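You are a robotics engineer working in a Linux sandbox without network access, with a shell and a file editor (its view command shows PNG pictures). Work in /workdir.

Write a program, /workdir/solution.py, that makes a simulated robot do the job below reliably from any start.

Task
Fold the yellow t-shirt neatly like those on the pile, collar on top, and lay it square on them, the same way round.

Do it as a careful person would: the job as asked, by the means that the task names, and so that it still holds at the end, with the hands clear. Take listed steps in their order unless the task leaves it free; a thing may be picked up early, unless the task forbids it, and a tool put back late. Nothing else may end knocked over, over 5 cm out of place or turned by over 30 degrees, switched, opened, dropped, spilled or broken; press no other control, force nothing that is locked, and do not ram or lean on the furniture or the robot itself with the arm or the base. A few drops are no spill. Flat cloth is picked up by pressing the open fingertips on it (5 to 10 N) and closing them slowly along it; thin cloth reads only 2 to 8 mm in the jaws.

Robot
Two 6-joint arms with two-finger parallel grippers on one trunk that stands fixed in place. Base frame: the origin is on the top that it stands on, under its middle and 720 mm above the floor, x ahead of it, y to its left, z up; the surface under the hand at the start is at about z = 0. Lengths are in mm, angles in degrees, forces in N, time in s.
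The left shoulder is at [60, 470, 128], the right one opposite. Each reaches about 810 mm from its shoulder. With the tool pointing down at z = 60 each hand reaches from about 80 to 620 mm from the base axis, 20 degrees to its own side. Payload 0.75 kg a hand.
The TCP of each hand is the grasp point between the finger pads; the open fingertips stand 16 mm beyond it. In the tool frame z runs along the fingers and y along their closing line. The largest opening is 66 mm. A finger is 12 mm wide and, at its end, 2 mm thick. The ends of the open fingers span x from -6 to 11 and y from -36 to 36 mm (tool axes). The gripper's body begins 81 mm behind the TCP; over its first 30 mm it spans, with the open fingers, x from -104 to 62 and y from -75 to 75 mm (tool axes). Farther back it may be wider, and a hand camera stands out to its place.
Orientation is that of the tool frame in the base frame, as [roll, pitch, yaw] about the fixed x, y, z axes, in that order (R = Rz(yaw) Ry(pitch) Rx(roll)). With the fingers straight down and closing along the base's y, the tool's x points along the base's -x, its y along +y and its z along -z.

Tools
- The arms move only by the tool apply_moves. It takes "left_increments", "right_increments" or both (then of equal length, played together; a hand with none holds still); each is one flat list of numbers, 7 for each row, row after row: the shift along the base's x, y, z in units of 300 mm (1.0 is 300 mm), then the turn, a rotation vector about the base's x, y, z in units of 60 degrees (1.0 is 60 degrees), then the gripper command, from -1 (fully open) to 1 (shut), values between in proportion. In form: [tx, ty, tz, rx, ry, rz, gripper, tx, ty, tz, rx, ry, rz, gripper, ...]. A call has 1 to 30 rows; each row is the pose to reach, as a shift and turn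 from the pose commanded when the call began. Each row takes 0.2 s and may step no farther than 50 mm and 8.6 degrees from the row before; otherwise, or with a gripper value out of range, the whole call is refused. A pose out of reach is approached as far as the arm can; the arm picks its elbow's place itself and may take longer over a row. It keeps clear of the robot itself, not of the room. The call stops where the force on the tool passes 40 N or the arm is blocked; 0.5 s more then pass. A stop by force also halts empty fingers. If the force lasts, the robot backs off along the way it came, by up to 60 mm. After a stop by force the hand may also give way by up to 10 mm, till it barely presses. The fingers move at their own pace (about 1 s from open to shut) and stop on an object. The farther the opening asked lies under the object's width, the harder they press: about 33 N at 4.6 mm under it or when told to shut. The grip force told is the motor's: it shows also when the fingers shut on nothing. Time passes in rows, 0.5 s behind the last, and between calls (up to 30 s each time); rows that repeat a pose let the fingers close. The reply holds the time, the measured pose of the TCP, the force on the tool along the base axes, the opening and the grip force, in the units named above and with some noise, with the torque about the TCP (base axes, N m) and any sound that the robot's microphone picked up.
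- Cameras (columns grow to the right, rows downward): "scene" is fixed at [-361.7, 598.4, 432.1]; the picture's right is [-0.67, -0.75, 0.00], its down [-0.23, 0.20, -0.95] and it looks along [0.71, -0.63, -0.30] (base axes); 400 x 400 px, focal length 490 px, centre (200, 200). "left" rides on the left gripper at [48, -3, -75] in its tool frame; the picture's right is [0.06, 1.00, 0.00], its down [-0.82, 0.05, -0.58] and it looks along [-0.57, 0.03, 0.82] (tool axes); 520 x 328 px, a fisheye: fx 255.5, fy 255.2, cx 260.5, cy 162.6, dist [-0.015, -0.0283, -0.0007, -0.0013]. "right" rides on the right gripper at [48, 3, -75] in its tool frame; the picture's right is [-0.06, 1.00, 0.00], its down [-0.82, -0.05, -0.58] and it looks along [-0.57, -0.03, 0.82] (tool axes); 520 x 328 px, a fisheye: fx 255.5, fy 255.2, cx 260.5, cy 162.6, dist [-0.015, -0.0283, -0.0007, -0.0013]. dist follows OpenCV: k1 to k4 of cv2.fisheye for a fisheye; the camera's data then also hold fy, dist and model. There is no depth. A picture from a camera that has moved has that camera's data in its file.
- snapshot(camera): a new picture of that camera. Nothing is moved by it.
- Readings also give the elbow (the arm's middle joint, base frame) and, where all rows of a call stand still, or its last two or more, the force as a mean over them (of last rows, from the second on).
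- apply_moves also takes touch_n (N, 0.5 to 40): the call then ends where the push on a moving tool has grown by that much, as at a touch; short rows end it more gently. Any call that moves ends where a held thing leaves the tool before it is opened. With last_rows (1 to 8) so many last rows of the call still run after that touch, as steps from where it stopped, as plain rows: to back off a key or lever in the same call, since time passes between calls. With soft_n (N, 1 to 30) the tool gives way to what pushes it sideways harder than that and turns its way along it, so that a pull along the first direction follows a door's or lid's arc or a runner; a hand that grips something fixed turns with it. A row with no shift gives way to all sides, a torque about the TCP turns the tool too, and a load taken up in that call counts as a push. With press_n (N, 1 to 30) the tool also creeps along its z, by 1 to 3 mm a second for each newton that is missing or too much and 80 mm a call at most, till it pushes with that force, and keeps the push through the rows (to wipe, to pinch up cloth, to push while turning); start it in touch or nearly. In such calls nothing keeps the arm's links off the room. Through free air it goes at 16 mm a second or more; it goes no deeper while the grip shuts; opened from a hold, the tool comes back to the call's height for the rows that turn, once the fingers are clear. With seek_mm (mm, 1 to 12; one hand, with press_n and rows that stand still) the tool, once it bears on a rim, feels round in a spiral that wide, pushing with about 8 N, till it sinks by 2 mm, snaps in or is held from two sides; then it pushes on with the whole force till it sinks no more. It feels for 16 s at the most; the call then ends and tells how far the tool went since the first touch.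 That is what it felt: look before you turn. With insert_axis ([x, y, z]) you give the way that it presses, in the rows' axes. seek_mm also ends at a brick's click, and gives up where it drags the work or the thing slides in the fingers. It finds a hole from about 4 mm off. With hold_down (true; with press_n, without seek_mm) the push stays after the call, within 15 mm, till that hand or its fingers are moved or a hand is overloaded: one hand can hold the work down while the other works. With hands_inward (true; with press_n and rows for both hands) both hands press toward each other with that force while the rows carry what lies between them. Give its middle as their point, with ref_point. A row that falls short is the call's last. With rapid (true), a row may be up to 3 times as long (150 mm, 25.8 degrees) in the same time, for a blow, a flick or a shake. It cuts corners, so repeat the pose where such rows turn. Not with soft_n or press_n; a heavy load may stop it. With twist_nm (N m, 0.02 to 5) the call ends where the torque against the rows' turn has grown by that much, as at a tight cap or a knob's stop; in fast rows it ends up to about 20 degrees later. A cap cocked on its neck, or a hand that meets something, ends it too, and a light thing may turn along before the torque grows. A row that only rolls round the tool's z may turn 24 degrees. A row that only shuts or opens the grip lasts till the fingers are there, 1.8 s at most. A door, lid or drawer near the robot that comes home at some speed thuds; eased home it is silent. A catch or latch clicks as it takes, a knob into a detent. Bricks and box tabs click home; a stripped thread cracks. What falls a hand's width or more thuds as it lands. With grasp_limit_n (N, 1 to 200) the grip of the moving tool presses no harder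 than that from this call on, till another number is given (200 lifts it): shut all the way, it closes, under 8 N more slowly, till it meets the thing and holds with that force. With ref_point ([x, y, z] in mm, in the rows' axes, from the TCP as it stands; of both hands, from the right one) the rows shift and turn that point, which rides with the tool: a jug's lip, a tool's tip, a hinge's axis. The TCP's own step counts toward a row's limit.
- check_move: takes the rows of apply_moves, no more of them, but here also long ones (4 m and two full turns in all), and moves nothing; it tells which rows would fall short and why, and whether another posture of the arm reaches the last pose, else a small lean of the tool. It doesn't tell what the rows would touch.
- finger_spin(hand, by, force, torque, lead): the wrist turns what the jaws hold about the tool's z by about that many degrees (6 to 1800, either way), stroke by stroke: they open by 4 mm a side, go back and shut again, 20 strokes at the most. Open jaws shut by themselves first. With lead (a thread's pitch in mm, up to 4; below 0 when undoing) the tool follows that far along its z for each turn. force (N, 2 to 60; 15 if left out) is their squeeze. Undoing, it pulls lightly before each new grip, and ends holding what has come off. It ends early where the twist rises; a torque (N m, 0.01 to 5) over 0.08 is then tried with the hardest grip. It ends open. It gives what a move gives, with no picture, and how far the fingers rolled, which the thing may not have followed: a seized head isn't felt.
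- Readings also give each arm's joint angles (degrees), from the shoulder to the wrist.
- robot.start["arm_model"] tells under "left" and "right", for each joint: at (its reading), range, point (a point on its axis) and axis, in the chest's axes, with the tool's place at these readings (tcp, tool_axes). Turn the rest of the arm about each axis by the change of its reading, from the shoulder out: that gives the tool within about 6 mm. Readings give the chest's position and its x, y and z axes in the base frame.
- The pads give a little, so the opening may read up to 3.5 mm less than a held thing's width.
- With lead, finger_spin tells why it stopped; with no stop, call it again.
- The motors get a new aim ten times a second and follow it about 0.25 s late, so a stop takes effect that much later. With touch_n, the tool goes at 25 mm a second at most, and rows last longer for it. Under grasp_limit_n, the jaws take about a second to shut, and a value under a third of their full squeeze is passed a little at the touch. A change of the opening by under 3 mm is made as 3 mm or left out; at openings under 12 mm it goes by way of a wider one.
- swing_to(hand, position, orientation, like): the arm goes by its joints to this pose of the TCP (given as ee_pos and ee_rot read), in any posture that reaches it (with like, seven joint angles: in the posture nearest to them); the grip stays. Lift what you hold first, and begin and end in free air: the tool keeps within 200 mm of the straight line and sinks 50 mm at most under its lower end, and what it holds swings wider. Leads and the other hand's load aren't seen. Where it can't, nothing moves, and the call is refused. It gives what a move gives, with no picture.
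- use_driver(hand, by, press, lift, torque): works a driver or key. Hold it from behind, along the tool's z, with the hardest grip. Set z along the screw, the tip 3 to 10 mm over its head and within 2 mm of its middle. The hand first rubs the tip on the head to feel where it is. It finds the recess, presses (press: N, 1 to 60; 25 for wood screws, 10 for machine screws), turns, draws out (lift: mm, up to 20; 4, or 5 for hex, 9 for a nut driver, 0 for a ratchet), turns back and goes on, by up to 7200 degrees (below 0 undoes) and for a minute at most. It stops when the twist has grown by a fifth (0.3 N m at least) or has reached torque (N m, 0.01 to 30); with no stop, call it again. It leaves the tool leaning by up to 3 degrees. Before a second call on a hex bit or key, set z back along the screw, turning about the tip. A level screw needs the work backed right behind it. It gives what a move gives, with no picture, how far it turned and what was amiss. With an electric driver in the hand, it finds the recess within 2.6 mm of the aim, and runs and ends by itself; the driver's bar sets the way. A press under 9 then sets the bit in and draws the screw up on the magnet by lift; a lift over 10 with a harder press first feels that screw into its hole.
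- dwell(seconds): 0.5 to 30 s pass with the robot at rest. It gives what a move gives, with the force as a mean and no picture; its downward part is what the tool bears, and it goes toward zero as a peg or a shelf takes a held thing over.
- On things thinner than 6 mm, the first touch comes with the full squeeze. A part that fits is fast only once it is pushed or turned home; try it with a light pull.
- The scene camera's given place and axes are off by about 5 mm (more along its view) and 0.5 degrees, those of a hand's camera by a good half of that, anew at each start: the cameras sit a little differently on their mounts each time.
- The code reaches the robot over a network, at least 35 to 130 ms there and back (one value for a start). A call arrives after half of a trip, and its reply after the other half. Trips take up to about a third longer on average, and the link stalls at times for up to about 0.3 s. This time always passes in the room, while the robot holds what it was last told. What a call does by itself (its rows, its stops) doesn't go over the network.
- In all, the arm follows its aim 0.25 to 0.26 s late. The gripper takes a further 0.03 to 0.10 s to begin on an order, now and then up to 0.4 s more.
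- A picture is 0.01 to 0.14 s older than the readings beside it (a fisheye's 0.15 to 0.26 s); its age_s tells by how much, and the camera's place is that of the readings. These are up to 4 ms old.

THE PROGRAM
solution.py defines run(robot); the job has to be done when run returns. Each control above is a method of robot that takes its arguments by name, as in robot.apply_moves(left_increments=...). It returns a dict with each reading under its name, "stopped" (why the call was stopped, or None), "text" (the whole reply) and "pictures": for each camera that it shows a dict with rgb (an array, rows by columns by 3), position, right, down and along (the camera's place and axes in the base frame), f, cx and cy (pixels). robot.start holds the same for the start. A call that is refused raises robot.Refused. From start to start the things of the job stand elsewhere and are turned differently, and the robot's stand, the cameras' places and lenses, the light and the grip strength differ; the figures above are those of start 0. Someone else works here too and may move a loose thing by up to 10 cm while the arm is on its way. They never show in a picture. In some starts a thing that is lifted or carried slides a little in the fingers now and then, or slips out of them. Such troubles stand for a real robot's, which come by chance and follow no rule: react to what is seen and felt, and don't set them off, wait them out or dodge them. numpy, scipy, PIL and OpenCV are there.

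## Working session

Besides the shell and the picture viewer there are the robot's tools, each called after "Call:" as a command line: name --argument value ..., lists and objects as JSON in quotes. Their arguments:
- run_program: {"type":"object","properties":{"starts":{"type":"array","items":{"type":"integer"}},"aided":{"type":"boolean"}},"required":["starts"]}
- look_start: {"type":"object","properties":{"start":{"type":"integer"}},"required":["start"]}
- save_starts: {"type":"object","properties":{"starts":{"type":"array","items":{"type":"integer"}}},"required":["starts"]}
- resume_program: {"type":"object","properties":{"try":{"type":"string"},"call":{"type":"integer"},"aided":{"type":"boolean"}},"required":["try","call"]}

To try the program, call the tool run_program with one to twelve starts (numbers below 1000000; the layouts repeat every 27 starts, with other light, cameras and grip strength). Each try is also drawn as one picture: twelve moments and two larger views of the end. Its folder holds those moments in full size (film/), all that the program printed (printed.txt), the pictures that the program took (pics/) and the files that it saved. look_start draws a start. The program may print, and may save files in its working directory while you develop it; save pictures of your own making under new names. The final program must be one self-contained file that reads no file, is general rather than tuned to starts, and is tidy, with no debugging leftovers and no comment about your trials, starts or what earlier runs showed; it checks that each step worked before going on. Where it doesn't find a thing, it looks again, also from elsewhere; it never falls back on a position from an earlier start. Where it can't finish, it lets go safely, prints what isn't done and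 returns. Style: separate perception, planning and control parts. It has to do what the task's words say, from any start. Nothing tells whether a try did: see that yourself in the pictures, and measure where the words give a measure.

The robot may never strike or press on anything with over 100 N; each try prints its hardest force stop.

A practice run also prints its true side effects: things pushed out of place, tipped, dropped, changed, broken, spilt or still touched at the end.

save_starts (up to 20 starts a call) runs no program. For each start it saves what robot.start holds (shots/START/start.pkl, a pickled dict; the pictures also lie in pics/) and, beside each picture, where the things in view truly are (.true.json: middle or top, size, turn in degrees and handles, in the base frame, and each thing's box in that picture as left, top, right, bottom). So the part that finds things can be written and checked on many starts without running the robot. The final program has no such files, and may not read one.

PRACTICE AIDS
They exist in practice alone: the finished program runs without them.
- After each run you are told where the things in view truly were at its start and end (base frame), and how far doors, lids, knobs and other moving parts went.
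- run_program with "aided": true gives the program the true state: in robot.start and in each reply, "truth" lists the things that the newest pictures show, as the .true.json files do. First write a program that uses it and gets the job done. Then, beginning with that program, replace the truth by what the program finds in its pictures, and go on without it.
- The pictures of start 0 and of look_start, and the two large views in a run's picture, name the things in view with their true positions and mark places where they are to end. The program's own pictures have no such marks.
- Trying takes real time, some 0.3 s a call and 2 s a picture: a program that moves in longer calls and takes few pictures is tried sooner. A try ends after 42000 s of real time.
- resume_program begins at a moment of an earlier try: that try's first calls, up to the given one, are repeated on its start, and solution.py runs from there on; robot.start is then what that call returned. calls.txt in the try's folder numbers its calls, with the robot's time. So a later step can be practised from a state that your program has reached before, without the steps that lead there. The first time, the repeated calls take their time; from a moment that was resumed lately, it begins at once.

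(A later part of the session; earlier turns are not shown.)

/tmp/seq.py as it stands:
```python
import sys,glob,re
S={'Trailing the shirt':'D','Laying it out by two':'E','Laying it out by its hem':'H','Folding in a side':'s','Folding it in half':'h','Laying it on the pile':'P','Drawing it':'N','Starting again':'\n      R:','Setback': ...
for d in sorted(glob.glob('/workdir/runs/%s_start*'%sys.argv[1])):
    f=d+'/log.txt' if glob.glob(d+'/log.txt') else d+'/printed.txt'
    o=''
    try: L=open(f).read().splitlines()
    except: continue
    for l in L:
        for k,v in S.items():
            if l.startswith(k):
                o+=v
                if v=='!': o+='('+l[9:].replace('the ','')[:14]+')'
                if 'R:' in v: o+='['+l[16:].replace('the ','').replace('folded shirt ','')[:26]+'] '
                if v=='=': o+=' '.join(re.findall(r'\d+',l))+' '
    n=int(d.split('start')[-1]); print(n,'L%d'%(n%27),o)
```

View /workdir/pics/b.png

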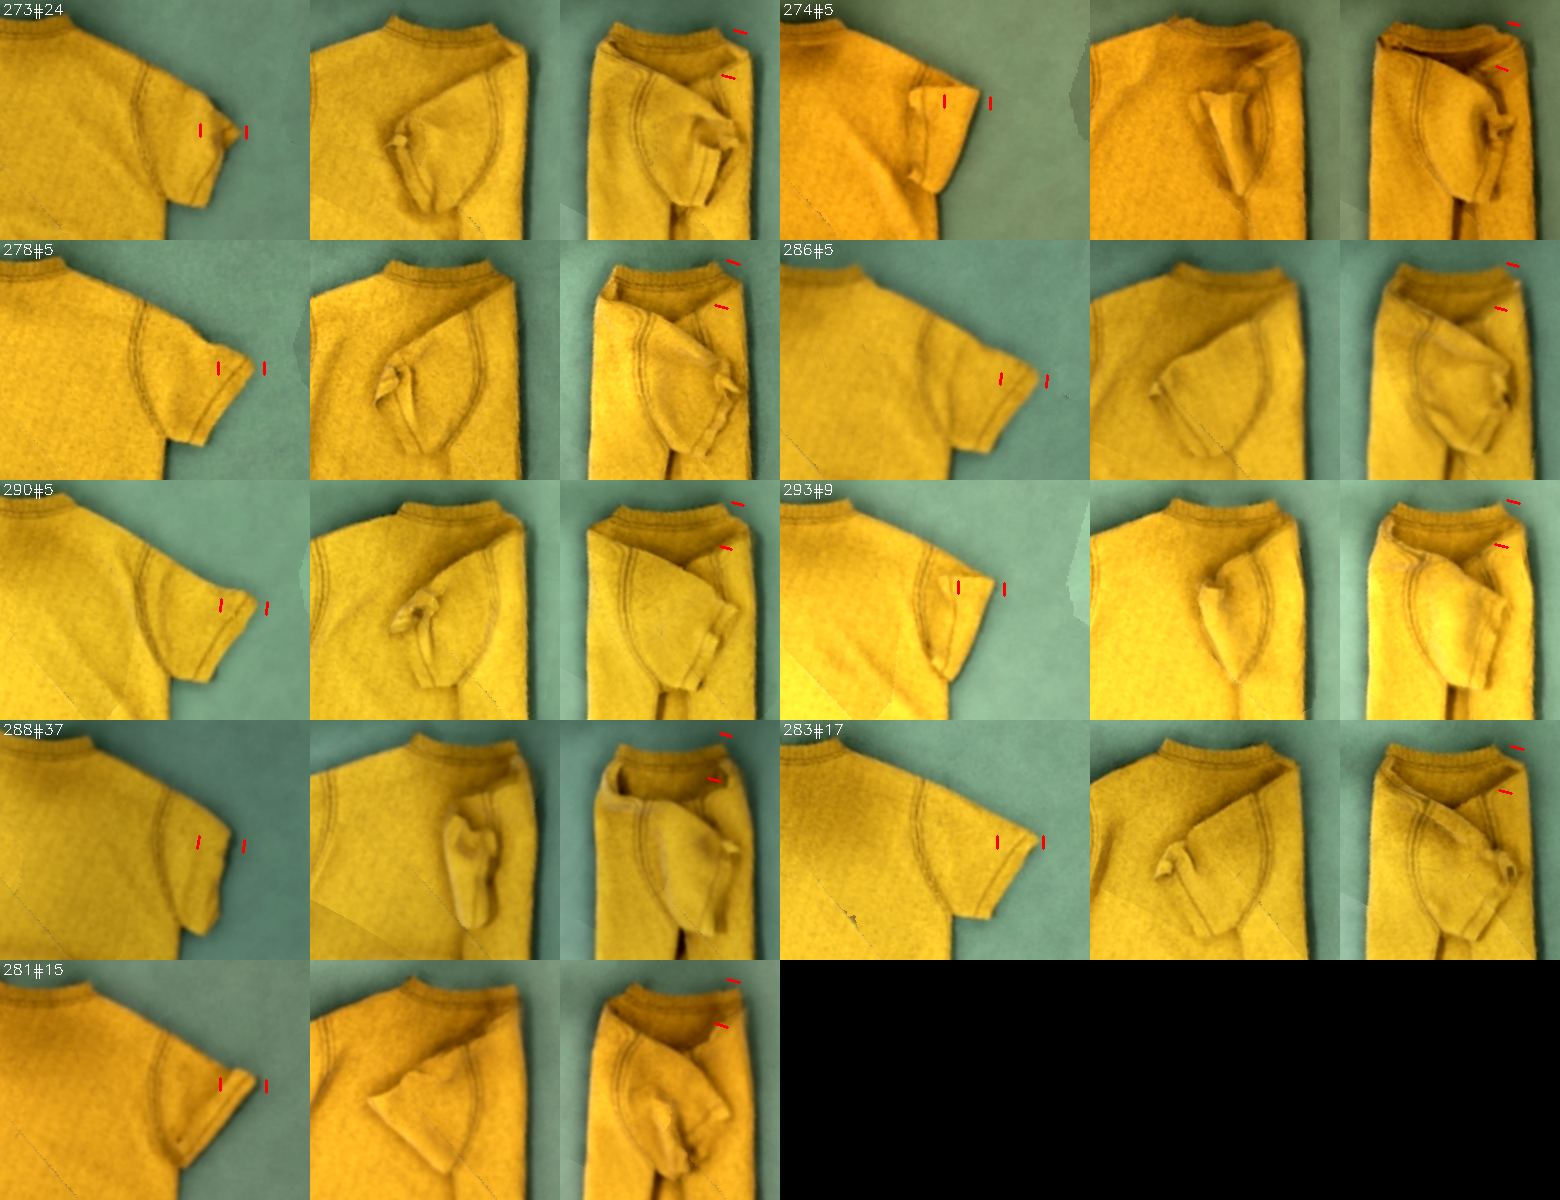

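View /workdir/pics/c.png

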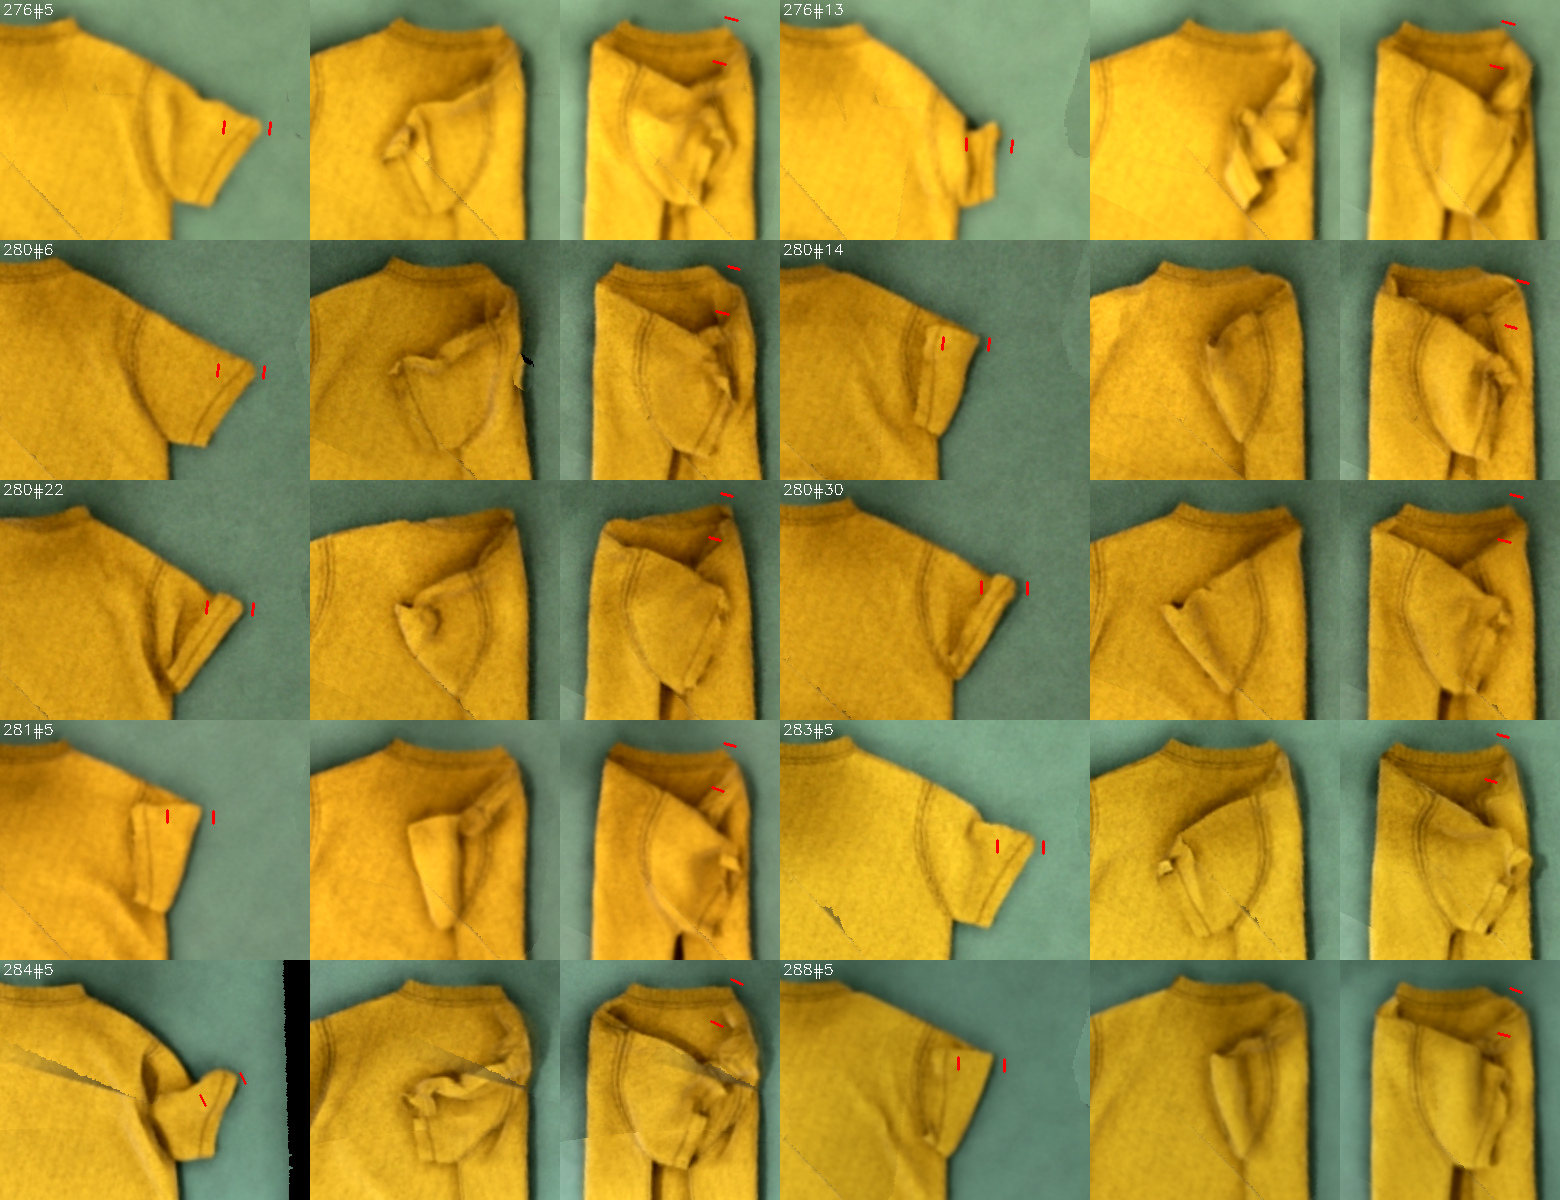

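```bash
cd /workdir; cat src/f_job.py
```

```text
# ---------------------------------------------------------------------------
# The job
# ---------------------------------------------------------------------------

STEP_LIMIT, ROUND_STEPS = 46, 13
# The strip is made a little wider at its hem, so that a pinch at the folded shirt's side gets both halves.
TAPER = 1.5
# The half with the collar is made this much longer than the pile, and is carried this far below the collar.
OVERLAP, BELOW_COLLAR = 12.0, 73.0
# The strip bulges by this much once it is folded in half; its first side rolls this far over the line aimed at.
BULGE, OVERROLL = 8.0, 10.0
TRAILS = {"left": 470.0, "right": 170.0}
# How far the fingers may close askew, and how far the hands tip, to carry the folded shirt; the best come first.
EASY_CARRIES = list(itertools.product((10.0, 30.0), (0.0, 15.0, 25.0)))
HARD_CARRIES = list(itertools.product((30.0, 90.0), (15.0, 35.0, 45.0, 55.0)))


class Job:
    """Looks at the shirt, checks the last step, and has the hands do the next."""

    def __init__(self, robot):
        self.room = Room()
        self.hands = Hands(robot, self.room)
        self.stage = self.survey
        self.reference = self.placement = None
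        self.shapes, self.held, self.misses = [], [], []
        self.lays, self.tries, self.folded = 0, 0, False
        self.steps_left, self.leeway, self.flaw = STEP_LIMIT, 1.0, None

    def enter(self, stage):
        self.stage, self.tries = stage, 0

    def require(self, condition, trouble):
        """Begin anew with spreading the shirt unless the condition holds."""
        if not condition:
            self.enter(self.spread)
            raise Setback(trouble)

    # Looking

    def survey(self):
        self.hands.bend_elbows()
        views = self.hands.views(LOOK + LOOK_AGAIN + SURVEY)
        calibrate(self.hands.arms, views)
        self.reference = table_texture(views)
        self.room.walls = find_walls(views)
        self.room.pile, self.room.pile_top = find_pile(views)
        self.placement = choose_placement(self.room, self.room.pile.width - BULGE)
        self.enter(self.spread)

    def views(self, stations):
        views = self.hands.views(stations)
        for view in views:
            register(view, self.reference)
        return views

    def outline(self, views, thickness):
        """The shirt's outline, on the table or on the pile."""
        outline = Outline(views, thickness)
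        bed = float(self.room.surface(outline.centre))
        return Outline(views, bed + thickness) if bed else outline

    def look(self, thickness, stations=LOOK):
        """See where the pile and the shirt lie now; where the shirt is not all seen, look from elsewhere too."""
        views = self.views(stations)
        pile = follow_pile(views, self.room.pile, self.room.pile_top) or self.room.pile
        moved, self.room.pile = length(pile.centre - self.room.pile.centre) > 20.0, pile
        if moved:
            self.placement = choose_placement(self.room, pile.width - BULGE)
        try:
            outline = self.outline(views, thickness)
            if outline.poorly_seen < 0.02:
                return outline
        except Setback:
            pass
        return self.outline(views + self.views(LOOK_AGAIN), thickness)

    # Moving the cloth

    def attempt(self, action, outline, options):
        """Carry out the first of the options, pairs of grips and ways, that the hands can reach.

        Grips that have missed twice are passed over, and so are those that might catch the pile from the table.
        Returns where the hands have let go.
        """
        for grips, ways in options:
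            spots = np.array([grip.point for grip in grips.values()])
            missed = sum(length(spots[:, None] - miss).min(1).max() < 25.0 for miss in self.misses)
            if missed >= 2 or self.room.surface(spots, PILE_MARGIN).max() > self.room.surface(outline.centre):
                continue
            try:
                plan = self.hands.planner.carry(grips, ways)
            except Unreachable:
                continue
            print(action)
            self.misses.append(spots)
            self.hands.carry(plan, outline)
            self.misses.clear()
            return {hand: way[-1].point for hand, way in ways.items()}
        self.misses.clear()
        raise Unreachable("the hands cannot reach the shirt as it lies")

    def drag(self, outline, corners):
        """Hang the shirt from one corner and trail it out on the table.

        From where the left hand cannot get at it well, the right hand only fetches it to the middle.
        """
        aside = length(outline.centre - SHOULDER["right"][:2]) < 400.0 and not self.room.surface(outline.centre)
        ends = self.attempt("Trailing the shirt from a corner", outline, (
            ({hand: grip}, {hand: dragging(self.room, grip, grip.inward + 180.0 + swerve, more, TRAILS[hand])})
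            for hand in (HANDS[::-1] if aside else HANDS) for grip in map(outline.grip, corners)
            for swerve in (0.0, -45.0, 45.0, -90.0, 90.0) for more in (0.0, 360.0, -360.0)))
        self.held, self.lays = [] if "right" in ends else [ends["left"]], 0

    def lay_by_ends(self, outline, corners):
        """Hold the shirt by two corners, the left hand's first, and lay it out away from the robot.

        The cloth flares out behind hands that are close together, so these keep farther from the pile.
        """
        grips = dict(zip(HANDS, map(outline.grip, corners)))
        gap = min(length(grips["left"].point - grips["right"].point) + 10.0, SLEEVE_GAP)
        pile_side = max(self.room.pile.place([side * self.room.pile.width / 2, self.room.pile.length / 2])[1]
                        for side in (1, -1))
        middle = np.array([min(self.room.wall_distance(np.array([300.0, 0.0])) + 225.0, 590.0),
                           np.clip(pile_side + 185.0, 70.0, 130.0) + np.clip(0.8 * (400.0 - gap), 0.0, 45.0)])
        ends = {hand: middle + [0.0, SIDE[hand] * gap / 2] for hand in HANDS}
        closings = {hand: -15.0 * SIDE[hand] for hand in HANDS}
        self.attempt("Laying it out by two corners", outline, (
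            (grips, laying(self.room, grips, ends, 0.0, SLEEVE_HANG, drag, closings)) for drag in (90.0, 40.0, 0.0)))
        self.held = list(ends.values())

    def lay_by_hem(self, outline, hem):
        """Hold the shirt by its hem corners and lay it in its place, the other side up unless it was just laid so."""
        frame, turning = self.placement.frame, bool(self.held)
        sides = {hand: -SIDE[hand] if turning else SIDE[hand] for hand in HANDS}
        grips = {hand: outline.edge_grip(Corner(hem.corners[side], hem.axis + side * 45.0), hem.axis + side * 45.0,
                                         hem.axis) for hand, side in sides.items()}
        gap = length(swept(grips["left"]) - swept(grips["right"])) + hem.slack + 2.0
        ends = {hand: frame.place([SIDE[hand] * gap / 2, HEM[1] + 25.0]) for hand in HANDS}
        self.attempt("Laying it out by its hem", outline, (
            (grips, laying(self.room, grips, ends, frame.heading + 180.0, HEM_HANG - 10.0, drag, None, float(turning)))
            for drag in (70.0, 45.0, 20.0, -10.0)))
        self.held, self.folded = [], False

    def fold_side(self, outline, frame, fold, sleeve, hem):
        """Roll a side over the fold line: the left hand takes the sleeve, the right one the hem."""
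        side, along = round(unit(fold[0])[0]), frame.local(outline.points)[:, 1]
        toward = frame.heading + 90.0 * side
        sleeves = [outline.edge_grip(outline.outermost(toward + 180.0, along > 60.0), toward, toward)]
        hems = [outline.edge_grip(outline.outermost(toward + 135.0 * side, along < 0.0),
                                  frame.heading + side * 45.0, toward)]
        hems += [outline.edge_grip(outline.outermost(toward + 180.0, np.abs(along - level) < 6.0), toward, toward)
                 for level in np.maximum(HEM[1], along.min() - 10.0) + np.array([35.0, 55.0, 75.0])]
        options = [{hand: grip for hand, grip in zip(HANDS, pair) if grip}
                   for pair in itertools.product(sleeves if sleeve else [None], hems if hem else [None])]
        self.attempt("Folding in a side", outline, (
            (grips, {hand: folding(grip, frame, fold) for hand, grip in grips.items()}) for grips in options))
        self.folded = True

    def fold_half(self, outline, strip):
        """Take the strip by its shoulders and lay them on its hem."""
        size = self.room.pile.length + OVERLAP
        options = ({hand: outline.shoulder_grip(strip, SIDE[hand], slant) for hand in HANDS}
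                   for slant in (45.0, 54.0, 62.0, 70.0))
        self.attempt("Folding it in half", outline, (
            (grips, {hand: halving(grip, strip, size) for hand, grip in grips.items()}) for grips in options))

    def lay_on_pile(self, outline, packet):
        """Take the folded shirt by both sides, and lay it on the pile.

        Where the hands would have to tip far for that, the shirt is first drawn nearer to the left arm.
        """
        below = BELOW_COLLAR + 10.0 * len(self.misses)
        grips = spaced({hand: outline.side_grip(packet, -SIDE[hand], below) for hand in HANDS})
        try:
            self.attempt("Laying it on the pile", outline, (
                ({hand: grip._replace(skew=skew) for hand, grip in grips.items()},
                 stacking(self.room, grips, packet, dodge, comb))
                for skew, dodge in EASY_CARRIES + self.tries * HARD_CARRIES for comb in (COMB, 20.0, 0.0)))
        except Unreachable:
            if self.tries:
                raise
            grip, self.tries = outline.fold_grip(packet), 1
            with contextlib.suppress(Unreachable):
                self.attempt("Drawing it nearer", outline, [({"left": grip}, {"left": sliding(grip)})])

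    # The stages

    def spread(self):
        """Take the next step toward a shirt that lies flat and face down in its place."""
        outline = self.look(3.0)
        shape = self.placement.fitted(outline)
        frame = shape.frame
        if shape.misfit(outline) > SHIRT_FITS or abs(wrap(frame.heading - self.placement.frame.heading)) > 12.0:
            pair = self.lays < 3 and far_pair(outline, self.held)
            # Folded sleeves fall out as the shirt is taken from corner to corner, so that goes before a trailing hem.
            trailing = not (pair and self.folded) and trailing_hem(outline, self.held)
            hem = self.lays < 6 and (spread_hem(outline) or trailing)
        elif neckline_strength(outline.views, "yellow", frame.place([0.0, COLLAR[1]]), frame.heading, 3.0) > FRONT_SEAM:
            # Face up: drawn out by its far side, the shirt comes to lie so that it can be turned over.
            hem, pair = None, [outline.outermost(frame.heading - turn) for turn in (75.0, 135.0)]
            self.lays = 0
        elif self.tries < 2 and shape.sleeve_tucked(outline):
            # Hung from the other sleeve, this one falls out.
            self.tries, self.folded = self.tries + 1, True
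            return self.drag(outline, [outline.outermost(frame.heading - 75.0)])
        elif shape.roughness(outline) > 1.0 + 0.2 * self.tries:
            # Hung from its sleeves, the shirt falls smooth again.
            hem, pair = None, [outline.outermost(frame.heading + turn) for turn in (-75.0, 75.0)]
            self.lays, self.tries = 0, self.tries + 1
        else:
            self.shapes, self.held = [shape], []
            self.enter(self.fold_sides)
            with contextlib.suppress(Unreachable):
                return self.fold_sides(outline)
            # Where a side is out of reach, the shirt is laid in its place once more.
            self.enter(self.spread)
            hem, pair = spread_hem(outline), None
        self.lays += 1
        for lay, corners in [(self.lay_by_hem, hem), (self.lay_by_ends, pair)]:
            if corners:
                with contextlib.suppress(Unreachable):
                    return lay(outline, corners)

        def awkwardness(corner):
            return (corner.angle + 0.8 * abs(wrap(outward("left", outline.centre) - corner.inward))
                    + 200.0 * any(length(corner.point - point) < 100.0 for point in self.held))

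        return self.drag(outline, sorted(outline.corners(), key=awkwardness))

    def fold_sides(self, outline=None):
        """Fold in the far side and then the near one, until nothing stands out."""
        outline = outline or self.look(6.0)
        shape = min((shape.fitted(outline) for shape in self.shapes), key=lambda shape: shape.misfit(outline))
        self.shapes, points = [shape], shape.frame.local(outline.points)
        half = (self.room.pile.width - BULGE) / 2
        near = np.clip(2 * half - shape.folds[0][1], half - 18.0, half + 18.0) if shape.folds else half
        for index, fold in enumerate([(TAPER, half + OVERROLL), (180.0 - TAPER, near)]):
            outside = points[beyond_fold(points, *fold)[0][:, 0] > 25.0, 1]
            sleeve, hem = (outside > 0.0).any(), (outside < -100.0).any()
            if sleeve or hem:
                self.tries += 1
                self.require(self.tries <= 5, "the sides do not stay folded")
                if index == len(shape.folds):
                    self.shapes.append(shape.folded_along(fold))
                return self.fold_side(outline, shape.frame, fold, sleeve, hem)
        self.enter(self.halve)
        self.halve(outline)

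    def halve(self, outline=None):
        outline = outline or self.look(8.0)
        strip = outline.long_box(self.shapes[0].frame.heading)
        self.require(strip.length > 380.0 and strip.width < self.room.pile.width + 45.0,
                     "the folded sides do not make a straight strip")
        self.fold_half(outline, strip)
        self.enter(self.stack)

    def stack(self):
        """Carry a neatly folded shirt to the pile; the job is done once it is seen to lie neatly there."""
        outline = self.look(14.0, LOOK + self.hands.stations_over(self.room.pile))
        arrived = bool(self.room.surface(outline.centre))
        toward = self.room.pile.heading if arrived else self.shapes[0].frame.heading + 180.0
        packet = Packet(outline, toward, self.room.pile)
        self.flaw = packet.fold_flaw(self.leeway) or (packet.place_flaw if arrived else packet.loft_flaw)(self.leeway)
        if self.flaw and self.steps_left > ROUND_STEPS:
            print("Starting again:", self.flaw)
            self.leeway = min(self.leeway + 0.08, 1.24)
            self.enter(self.spread)
            self.drag(outline, [outline.outermost(packet.box.heading + turn) for turn in (0.0, 45.0, -45.0)])
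        elif arrived:
            print(f"It measures {packet.box.width:.0f} by {packet.box.length:.0f} mm,",
                  f"and its edges lie within {packet.offset():.0f} mm of the pile's")
            self.hands.travel({})
            self.enter(None)
        else:
            self.lay_on_pile(outline, packet.box)

    def step(self):
        """Run the present stage. After a setback the hands let go, so that the next step starts with a new look."""
        self.steps_left -= 1
        try:
            return self.stage()
        except (Setback, self.hands.robot.Refused) as trouble:
            print("Setback:", trouble)
            if isinstance(trouble, Unreachable):
                self.enter(self.spread)
        self.hands.let_go()


def run(robot):
    job = Job(robot)
    while job.stage and job.steps_left:
        job.step()
    if job.stage:
        print("Not done: the yellow t-shirt has not been folded and laid on the pile.")
    elif job.flaw:
        print("Not done: the yellow t-shirt is on the pile, but", job.flaw + ".")
    else:
        print("The yellow t-shirt lies neatly folded on the pile.")
```

```bash
cd /workdir; cat src/c_shape.py; grep -n "def shoulder_grip" -A45 src/b_perception.py; grep -n "def stacking" -A50 src/d_planning.py
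```

```text
# ---------------------------------------------------------------------------
# Perception: the shirt's shape
# ---------------------------------------------------------------------------

# The pattern of a flat t-shirt about its middle: across to the right, and along to the collar.
HEM = np.array([157.0, -212.0])
ARMPIT = np.array([157.0, 40.0])
CUFF = np.array([197.0, 22.0])
SLEEVE = np.array([240.0, 106.0])
SHOULDER_SEAM = np.array([150.0, 166.0])
COLLAR = np.array([50.0, 209.0])
NECK = np.array([20.0, 200.0])
PATTERN_CELL, PATTERN_SPAN = 2.0, 600.0
HEM_FITS, SHIRT_FITS = 5.5, 18.0


class Pattern:
    """A flat piece of cloth, given by the corners of its right half."""

    def __init__(self, *half):
        corners = np.vstack([half, np.array(half[::-1]) * [-1, 1]])
        size = int(2 * PATTERN_SPAN / PATTERN_CELL)
        cells = ((corners[:, ::-1] + PATTERN_SPAN) / PATTERN_CELL).round().astype(np.int32)
        self.field = PATTERN_CELL * signed_distance(cv2.fillPoly(np.zeros((size, size), np.uint8), [cells], 1) > 0)
        self.points = resample(corners, 14.0)

    def distance(self, points):
        return lookup(self.field, (points + PATTERN_SPAN) / PATTERN_CELL)


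SHIRT = Pattern(HEM, ARMPIT, CUFF, SLEEVE, SHOULDER_SEAM, COLLAR, NECK)
BODY = Pattern(HEM, SHOULDER_SEAM, COLLAR, NECK)


def beyond_fold(points, angle, offset):
    """How far points lie beyond a fold line, and the line's normal."""
    normal = unit(angle)
    return (points * normal).sum(-1, keepdims=True) - np.asarray(offset)[..., None], normal


def folded(points, folds):
    for angle, offset in folds:
        beyond, normal = beyond_fold(points, angle, offset)
        points = points - 2 * np.maximum(beyond, 0.0) * normal
    return points


class Shape:
    """The shirt lying on the table, folded along lines given as (normal's angle, offset).

    The sleeves may be tucked in.
    """

    def __init__(self, centre, toward, folds=()):
        self.frame = Box(np.asarray(centre, float), toward, 0.0, 0.0)
        self.folds = [tuple(fold) for fold in folds]

    def place(self, points):
        return self.frame.place(folded(np.asarray(points, float), self.folds))

    def folded_along(self, fold):
        return Shape(self.frame.centre, self.frame.heading, self.folds + [fold])

    def distance(self, xy, pattern):
        """The signed distance of table points from the folded pattern."""
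        points = self.frame.local(xy)[None]
        cut = np.full(points.shape[:-1], -np.inf)
        for angle, offset in reversed(self.folds):
            beyond, normal = beyond_fold(points, angle, offset)
            cut = np.concatenate([np.maximum(cut, beyond[..., 0])] * 2)
            points = np.concatenate([points, points - 2 * beyond * normal])
        return np.maximum(cut, pattern.distance(points)).min(0)

    def errors(self, outline):
        """How far the outline is from this shape, and this shape's edges are outside the outline."""
        points = outline.points[::3]
        return np.r_[np.maximum(self.distance(points, SHIRT), 0.0) + np.minimum(self.distance(points, BODY), 0.0),
                     np.maximum(outline.distance(self.place(BODY.points)), 0.0)]

    def misfit(self, outline):
        return np.sqrt(np.mean(self.errors(outline) ** 2))

    def roughness(self, outline):
        """Over 1 where the outline falls short of this shape as it does when the hem or collar is folded under."""
        collar = self.place(BODY.points[BODY.points[:, 1] > 170.0])
        return max(self.misfit(outline) / 9.0, outline.distance(collar).max() / 18.0)

    def sleeve_tucked(self, outline):
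        """Whether the left sleeve lies folded in."""
        points = self.frame.local(outline.points)
        return not ((points[:, 0] < 30.0 - SLEEVE[0]) & (points[:, 1] > 0.0)).any()

    def fitted(self, outline):
        def shape(values):
            return Shape(values[:2], values[2], values[3:].reshape(-1, 2))

        def errors(values):
            return np.r_[shape(values).errors(outline), values[3:] - start[3:]]

        start = np.r_[self.frame.centre, self.frame.heading, np.ravel(self.folds)]
        return shape(least_squares(errors, start, x_scale="jac", loss="soft_l1", f_scale=3.0, max_nfev=25).x)


# A hem's heading to the collar, its right (1) and left (-1) corners, and how much of it lies in wrinkles.
Hem = namedtuple("Hem", "axis corners slack")


def spread_hem(outline):
    """The hem if it lies spread out with the sides next to it; else None."""
    edges = BODY.points[(BODY.points[:, 1] < -60.0) & (length(np.abs(BODY.points) - np.abs(HEM)) > 40.0)]

    def errors(pose):
        return outline.distance(Shape(pose[:2], pose[2]).place(edges))

    best, least = None, HEM_FITS
    for corner, side in itertools.product(outline.corners(), (1, -1)):
        toward = corner.inward - 45.0 * side
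        centre = Shape(corner.point, toward).place(-HEM * [side, 1])
        if outline.distance(Shape(centre, toward).place([0.0, -100.0])) < -60.0:
            pose = least_squares(errors, np.r_[centre, toward], loss="soft_l1", f_scale=3.0).x
            shape = Shape(pose[:2], pose[2])
            stray = np.maximum(shape.distance(outline.points, SHIRT) - 25.0, 0.0)
            misfit = np.sqrt(np.mean(errors(pose) ** 2) + np.mean(stray ** 2))
            if misfit < least:
                best, least = Hem(pose[2], {end: shape.place(HEM * [end, 1]) for end in (1, -1)}, 0.0), misfit
    return best


def trailing_hem(outline, held):
    """The hem if it trails straight from the corner that the second of two hands has let go; else None."""
    for anchor, corner in itertools.product(outline.corners_near(held[1:]), outline.corners()):
        chord = corner.point - anchor.point
        edge = outline.distance(np.linspace(anchor.point, corner.point, 17)[2:-2])
        if (235.0 < length(chord) < 2 * HEM[0] and corner.angle < 108.0 and -20.0 < edge.min() and edge.max() < 10.0
                and length(corner.point - held).min() > 150.0):
            side = int(np.sign((outline.centre - anchor.point) @ unit(heading(chord) + 90.0)))
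            return Hem(heading(chord) + 90.0 * side, {side: corner.point, -side: anchor.point},
                       HEM[0] - length(chord) / 2)
    return None


def far_pair(outline, held):
    """A corner that a hand has let go and a far one that hung from it, from left to right; else nothing.

    Hung from one hand, the other sleeve trails on the outer side; hung from two, it is the sharpest corner below.
    Blunt corners are mere folds.
    """
    def promise(pair):
        anchor, corner = pair
        return length(corner.point - anchor.point) + (0.6 * corner.point[0] if len(held) == 1 else -4.0 * corner.angle)

    pairs = [(anchor, corner) for anchor, corner in itertools.product(outline.corners_near(held), outline.corners())
             if length(corner.point - anchor.point) > (370.0 if len(held) == 1 else 300.0)
             and corner.angle < 121.0 and length(corner.point - held).min() > 150.0]
    return sorted(max(pairs, key=promise, default=()), key=lambda corner: -corner.point[1])


# The pile's rounded edges stand out by this much beyond its outline.
PILE_RIM = 4.0
FRONT_SEAM = 0.03
HIGHEST_LOFT = 47.0


class Packet:
    """The folded shirt with its collar about `toward` a heading, measured against the top shirt of the pile."""

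    def __init__(self, outline, toward, pile):
        self.outline = outline
        self.model = pile._replace(width=pile.width + 2 * PILE_RIM, length=pile.length + 2 * PILE_RIM)
        self.box = Box.around(outline.points, toward)

    def gaps(self):
        """How far the cloth stays inside its rectangle, along both sides and along the folded edge."""
        x, y = self.box.width / 2, self.box.length / 2
        edges = np.linspace([[-x, 15.0 - y], [x, 15.0 - y], [15.0 - x, -y]],
                            [[-x, y - 60.0], [x, y - 60.0], [x - 15.0, -y]], 20)
        return self.outline.distance(self.box.place(edges))

    def offset(self):
        """How far the edge that lies worst is from that of the pile."""
        points, half = self.model.local(self.outline.points), np.array(self.model[2:]) / 2
        return np.abs([points.min(0) + half, points.max(0) - half]).max()

    def fold_flaw(self, leeway):
        """What is not neat about the fold, or None."""
        box, gaps = self.box, self.gaps()
        if max(abs(box.width - self.model.width), abs(box.length - self.model.length)) > 20.0 * leeway:
            return f"the folded shirt measures {box.width:.0f} by {box.length:.0f} mm"
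        if 1.0 - self.outline.area / (box.width * box.length) > 0.128 * leeway or gaps.max() > 20.0 * leeway:
            return "the folded shirt is not square"
        if np.median(gaps, 0).max() > 11.0 * leeway:
            return "something sticks out of the folded shirt"
        seam = neckline_strength(self.outline.views, "yellow", box.collar_end(), box.heading, self.outline.height + 6.0)
        if seam < 0.8 * FRONT_SEAM / leeway:
            return "the collar does not show in the middle on top"
        return None

    def loft_flaw(self, leeway):
        """What shows that it is not smooth as it lies on the table, or None."""
        return "the folded shirt is lumpy" if loft(self.outline.views, self.box) > HIGHEST_LOFT * leeway else None

    def place_flaw(self, leeway):
        """What is wrong with how it lies on the pile, or None."""
        if self.offset() > 19.0 * leeway:
            return "the shirt's edges do not lie over those of the pile"
        if abs(wrap(self.box.heading - self.model.heading)) > 8.0 * leeway:
            return "the shirt does not lie square on the pile"
        share, weight = vote(self.outline.views, "coloured", at_height(GRID, self.outline.height - 20.0))
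        if (self.box.distance(GRID[(share > 0.8) & (weight > 0.05)]) > 25.0).sum() * CELL ** 2 > 500:
            return "the pile stands out under the shirt"
        return None
283:    def shoulder_grip(self, strip, side, slant):
284-        """A pinch at the right (side 1) or left (-1) shoulder of a strip, the farther out the greater the slant."""
285-        corner, closing = self.outermost(strip.heading - slant * side), strip.heading + 180.0 - 15.0 * side
286-        return Grip(self.spot(corner.point, corner.inward) + 2.0 * unit(closing), corner.inward, closing,
287-                    SWEEP + 2.0, strip.heading + 180.0, 3.0, PINCH_OPENING + 4.0)
288-
289-    def packet_grip(self, packet, toward, among, closing, thickness=9.0):
290-        """A pinch through all layers of a folded shirt, where some of its edge stands out along a heading."""
291-        edge = self.outermost(toward, among)
292-        return Grip(edge.point + 20.0 * unit(edge.inward), edge.inward, closing, SWEEP - 1.0, packet.heading + 180.0,
293-                    thickness, opening=60.0, steady=True)
294-
295-    def side_grip(self, packet, side, below):
296-        """A pinch at the right (side 1) or left (-1) edge of a folded shirt, `below` its collar."""
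297-        level = np.abs(packet.local(self.points)[:, 1] - packet.length / 2 + below) < 5.0
298-        return self.packet_grip(packet, packet.heading - 90.0 * side, level, packet.heading + 180.0 - 80.0 * side)
299-
300-    def fold_grip(self, packet):
301-        """A pinch in the middle of a folded shirt's folded edge, where it has fewer layers than at its sides."""
302-        middle = np.abs(packet.local(self.points)[:, 0]) < 5.0
303-        return self.packet_grip(packet, packet.heading + 180.0, middle, packet.heading, 6.0)
304-
305-    def outermost(self, toward, among=slice(None)):
306-        """The corner that stands out farthest along a heading, among some of the outline's points."""
307-        points = self.points[among]
308-        if not len(points):
309-            raise Unreachable("the shirt has no edge where it is to be pinched")
310-        return Corner(points[np.argmax(points @ unit(toward))], toward + 180.0)
311-
312-    def shift_in(self, view, fingers, grip):
313-        """How far from its place in this outline a view from just above shows the spot to pinch."""
314-        def is_cloth(xy):
315-            return view.sample(at_height(xy, self.height), view.yellow & ~fingers)[0] > 0.5
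316-
317-        shift = pinch_spot(is_cloth, grip.point, grip.inward) - self.spot(grip.point, grip.inward)
318-        if length(shift) > 25.0:
319-            raise Setback("the shirt is no longer where it was seen")
320-        return shift
321-
322-
323-Corner = namedtuple("Corner", "point inward angle", defaults=(90.0,))
324-
325-# A pinch at `point`: the fingers close along `closing` while the hand moves that way by `sweep`.
326-# `over` is the heading along which the cloth is then turned over, if it is.
327-# The inner finger presses on cloth of some `thickness`; the outer one reaches down beside it.
328-# A `steady` hand keeps the tilt with which it has pinched, so as not to twist the cloth.
360:def stacking(room, grips, packet, dodge, comb):
361-    """Let the folded shirt hang from its collar's end, and lay it on the pile from its folded edge on.
362-
363-    Tipped by `dodge`, the hands hold the folded edge farther out and so keep off the robot's post.
364-    """
365-    forth = unit(room.pile.heading)
366-    spots = {hand: packet.local(swept(grip)) for hand, grip in grips.items()}
367-    hang = np.mean([spot[1] for spot in spots.values()]) + packet.length / 2
368-
369-    def spare(point):
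370-        return robot_distance(at_height(point, room.pile_top)) - 22.0 - RELEASE_OPENING / 2
371-
372-    aside = np.clip(spare(room.pile.place(spots["right"])), -12.0, 0.0)
373-    ends = {hand: room.pile.place(spot + [aside, AHEAD]) for hand, spot in spots.items()}
374-    back = max(0.8 - dodge / 50.0, 0.1) * hang * forth
375-    ways = hanging(room, grips, {hand: end - back for hand, end in ends.items()},
376-                   room.pile_top + hang + 15.0, lean=-dodge * forth, rests=(0.3, 1.0))
377-    for hand, way in ways.items():
378-        last = Way(ends[hand], 0.0, way[-1].turn, lean=min(20.0 - dodge, 0.0) * forth, opening=RELEASE_OPENING)
379-        stroke = np.clip(spare(last.point), 0.0, comb) * -unit(grips[hand].closing + last.turn)
380-        way += [*lowering(way[-1], last, forth, hang - 10.0, room.pile_top + 5.0),
381-                *letting_go(last, room.pile_top + 12.0, stroke)]
382-    return ways
383-
384-
385-def sliding(grip):
386-    """Draw the folded shirt over the table by its pinched edge."""
387-    forth, first = -unit(grip.inward), Way(swept(grip), 18.0, pace=25.0)
388-    last = first._replace(point=first.point + SLIDE * forth, opening=RELEASE_OPENING)
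389-    return [first, last, *letting_go(last, 8.0, COMB * forth)]
390-
391-
392-def halving(grip, strip, size):
393-    """Lift the strip by a shoulder, which draws its hem within easy reach, and lay the shoulder on the hem.
394-
395-    The upper half comes out `size` long.
396-    """
397-    forth, start = -unit(strip.heading), swept(grip)
398-    across, along = strip.local(start)
399-    upper = size - (strip.length / 2 - along)
400-    top = Way(start - 10.0 * forth, SAG + DRAWN, pace=35.0, rest=True, flipped=0.5)
401-    aside = 6.0 * np.sign(across) * unit(strip.heading - 90.0)
402-    last = Way(start + aside + (2 * upper + FOLD_ROUND - DRAWN) * forth, 0.0, flipped=1.0)
403-    return [Way(top.point, 40.0, pace=30.0, flipped=0.2), top,
404-            *lowering(top, last, forth, upper, 10.0), *letting_go(last, 12.0, 45.0 * forth)]
405-
406-
407-def folding(grip, frame, fold):
408-    """A low arc that rolls the cloth over until its folded edge lies on the fold line."""
409-    beyond, normal = beyond_fold(frame.local(grip.point), *fold)
410-    start, end = swept(grip), grip.point + (2 * beyond - 4.0) * (frame.place(-normal) - frame.centre)
```

```bash
cd /workdir/dev; python3 /tmp/seq.py 038 2>&1 | cut -c1-420; sed -n 225,282p ../src/b_perception.py; cat off.py | head -60
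```

```text
273 L3 DEHDDEEEDEEEDEEEHEHDEHsshP=188 217 19 OK
274 L4 DEHsshP=191 236 9 OK
276 L6 DEHssh
      R:[is not square] DEEEHsshP=204 235 15 OK
278 L8 DEHsshP
      R:[shirt does not lie square ] DEEEDEEEDEEEDEEEDEEEDEEEDEEHEHDEHEH!(a hand fell sh)HDDX
280 L10 DEEHssh
      R:[measures 213 by 230 mm] DEEEHssh
      R:[something sticks out of fo] DEEEHssh
      R:[is lumpy] DEEEHsshP=216 225 20 X
281 L11 DEHsshP
      R:[is not square] D!(fingers caught)DEEEHsshP=197 223 16 OK
283 L13 DEHssh
      R:[is lumpy] DEEEDEHEHsshP=201 228 12 OK
284 L14 DEHssh
      R:[is not square] DEEED!(stopped in row)DEEEDEEHEHDEHEEEEEEEEEEEEEEEEHDEHDX
286 L16 DEHsshP=198 235 11 OK
288 L18 DEHssh
      R:[measures 210 by 223 mm] DEEEHEH!(a hand fell sh)!(a hand fell sh)H!(a hand fell sh)!(a hand fell sh)!(a hand fell sh)H!(a hand fell sh)DEEE!(shirt is no lo)DEEEDEEHEH!(a hand fell sh)H!(a hand fell sh)HDEEHsshP=193 236 11 OK
290 L20 DEHsshP=189 228 9 OK
293 L23 DEHDEEHsshP=195 227 15 OK


class Outline:
    """The yellow shirt seen from above, taken to lie at a given height."""

    def __init__(self, views, height):
        self.views, self.height = views, height
        share, weight = vote(views, "yellow", at_height(GRID, height))
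        seen = weight > 0.04
        nearest_seen = ndimage.distance_transform_edt(~seen, return_distances=False, return_indices=True)
        # Against the dark robot only slanting views count, and they show cloth that lies beyond the spot.
        trusted = (weight > WELL_SEEN) | (robot_distance(at_height(GRID, 0.0)) > 25.0)
        cloth = (share > 0.65)[tuple(nearest_seen)] & trusted
        self.mask = largest_patch(blur(cloth, 1.0) > 0.5)
        if (self.mask & seen).sum() * CELL ** 2 < 5000:
            raise Setback("the yellow shirt is not in view")
        self.field = CELL * signed_distance(self.mask)
        self.points = resample(border(self.mask), 4.0)
        self.centre = GRID[self.mask].mean(0)
        self.area = self.mask.sum() * CELL ** 2
        self.poorly_seen = (lookup(weight, to_cells(self.points)) < WELL_SEEN).mean()

    def distance(self, xy):
        return lookup(self.field, to_cells(xy))

    def corners(self, reach=45.0):
        """The outline's corners, sharpest first, as (point, inward heading, opening angle)."""
        steps = int(reach / 4.0)
        before = np.roll(self.points, steps, 0) - self.points
        after = np.roll(self.points, -steps, 0) - self.points
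        angle = np.abs(wrap(heading(before) - heading(after)))
        inward = heading(before / length(before)[:, None] + after / length(after)[:, None])
        angle[self.distance(self.points + 8.0 * unit(inward)) > 0] = 180.0
        sharpest = angle <= ndimage.minimum_filter1d(angle, steps + 1, mode="wrap")
        found = sorted(np.flatnonzero(sharpest & (angle <= max(140.0, angle.min()))), key=lambda i: angle[i])
        return [Corner(self.points[i], inward[i], angle[i]) for i in found]

    def corners_near(self, points):
        """The corner nearest to each of the points that has one close by."""
        nearest = [(min(self.corners(), key=lambda corner: length(corner.point - point)), point) for point in points]
        return [corner for corner, point in nearest if length(corner.point - point) < 70.0]

    def long_box(self, near_heading):
        """The rectangle round the outline that runs along its long axis."""
        axis = heading(np.linalg.eigh(np.cov(GRID[self.mask].T))[1][:, 1])
        return Box.along(self.points, near_heading + wrap(2 * (axis - near_heading)) / 2)

    def spot(self, point, inward):
        return pinch_spot(lambda xy: self.distance(xy) < 0, point, inward)

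    def grip(self, corner):
        """A pinch that closes across the tip of a corner."""
        return Grip(self.spot(corner.point, corner.inward), corner.inward, corner.inward + 90.0)

    def edge_grip(self, corner, closing, over):
        """A pinch near a corner that sweeps the cloth's edge along `closing` against the inner finger."""
        return Grip(self.spot(corner.point, corner.inward), corner.inward, closing, SWEEP, over)

"""rebuild views of a run from its saved pictures"""
import sys,glob,os,pickle,re; sys.path.insert(0,'/workdir/dev')
from core import *
import cam
from cam import tile,save
from t1 import jr
from rv import Top
np.set_printoptions(precision=1,suppress=True,linewidth=200)
def mounts(s):
    S=pickle.load(open(f'/workdir/shots/{s}/start.pkl','rb')); out={}
    for h in HANDS:
        v=View(Arm(h),S['pictures'][h],jr(h,S)); out[h]=(v.mount_place,v.mount_axes)
    return out
def joints(h,p,m):
    A=np.array([p[k] for k in ('right','down','along')]); tool=np.linalg.solve(A,m[1])
    u,_,vt=np.linalg.svd(tool); tool=u@vt
    return inverse(h,p['position']-tool@m[0],tool)
def groups(run):
    """lists of (number, hand) between gaps"""
    F=sorted((int(os.path.basename(f).split('_')[0]),os.path.basename(f).split('_')[1][:-4]) for f in glob.glob(run+'/pics/*.png'))
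    return [f for f in F if f[0]>0]
class Run:
    def __init__(s,n,st):
        s.n,s.st=n,st; s.dir=f'/workdir/runs/{n:03d}_start{st}'; s.m=mounts(st); s.arms={h:Arm(h) for h in HANDS}
        s.files=groups(s.dir); s.cache=f'/workdir/cache/{n}_{st}.pkl'
        s.C=pickle.load(open(s.cache,'rb')) if os.path.exists(s.cache) else None
        if s.C is None:
            V=[s.raw(f) for f in s.files[:20]]; calibrate(s.arms,V); pile,top=find_pile(V)
            s.C=dict(errors={h:s.arms[h].errors for h in HANDS},ref=table_texture(V),walls=find_walls(V),pile=tuple(pile),top=top,play={f:v.play for f,v in zip(s.files,V)})
            s.store()
        for h in HANDS: s.arms[h].errors=s.C['errors'][h]
        s.room=Room(); s.room.walls=s.C['walls']; s.room.pile=Box(*s.C['pile']); s.room.pile_top=s.C['top']
        s.placement=choose_placement(s.room,s.room.pile.width-BULGE)
        s.split()
    def store(s): pickle.dump(s.C,open(s.cache,'wb'))
    def pic(s,f): return cam.load(f'{s.dir}/pics/{f[0]:03d}_{f[1]}.png')
    def raw(s,f):
        p=s.pic(f); return View(s.arms[f[1]],p,joints(f[1],p,s.m[f[1]]))
    def view(s,f,reg=True):
        v=s.raw(f)
        if f in s.C['play']: v.play=s.C['play'][f]
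        elif reg: register(v,s.C['ref']); s.C['play'][f]=v.play
        return v
    def split(s):
        import json
        s.looks=[]; first=None
        for f in s.files[20:]:
            pos=np.array(json.load(open(f'{s.dir}/pics/{f[0]:03d}_{f[1]}.json'))['position'])
            if first is None: first=pos
            if f[1]=='left' and length(pos-first)<45: s.looks.append(dict(files=[],hover=[]))
            s.looks[-1]['hover' if pos[2]<225 else 'files'].append(f)
        s.steps=[l.strip() for l in open(s.dir+'/printed.txt')]
        acts=[l for l in s.steps if re.match('Trail|Laying|Folding|Drawing',l)]; i=0
        for k in s.looks:
            k['next']=''
            if k['hover'] and i<len(acts): k['next']=acts[i]; i+=1
    def views(s,i):
        k=s.looks[i]
        if 'V' not in k: k['V']=[s.view(f) for f in k['files']]; s.store()
        return k['V']
```

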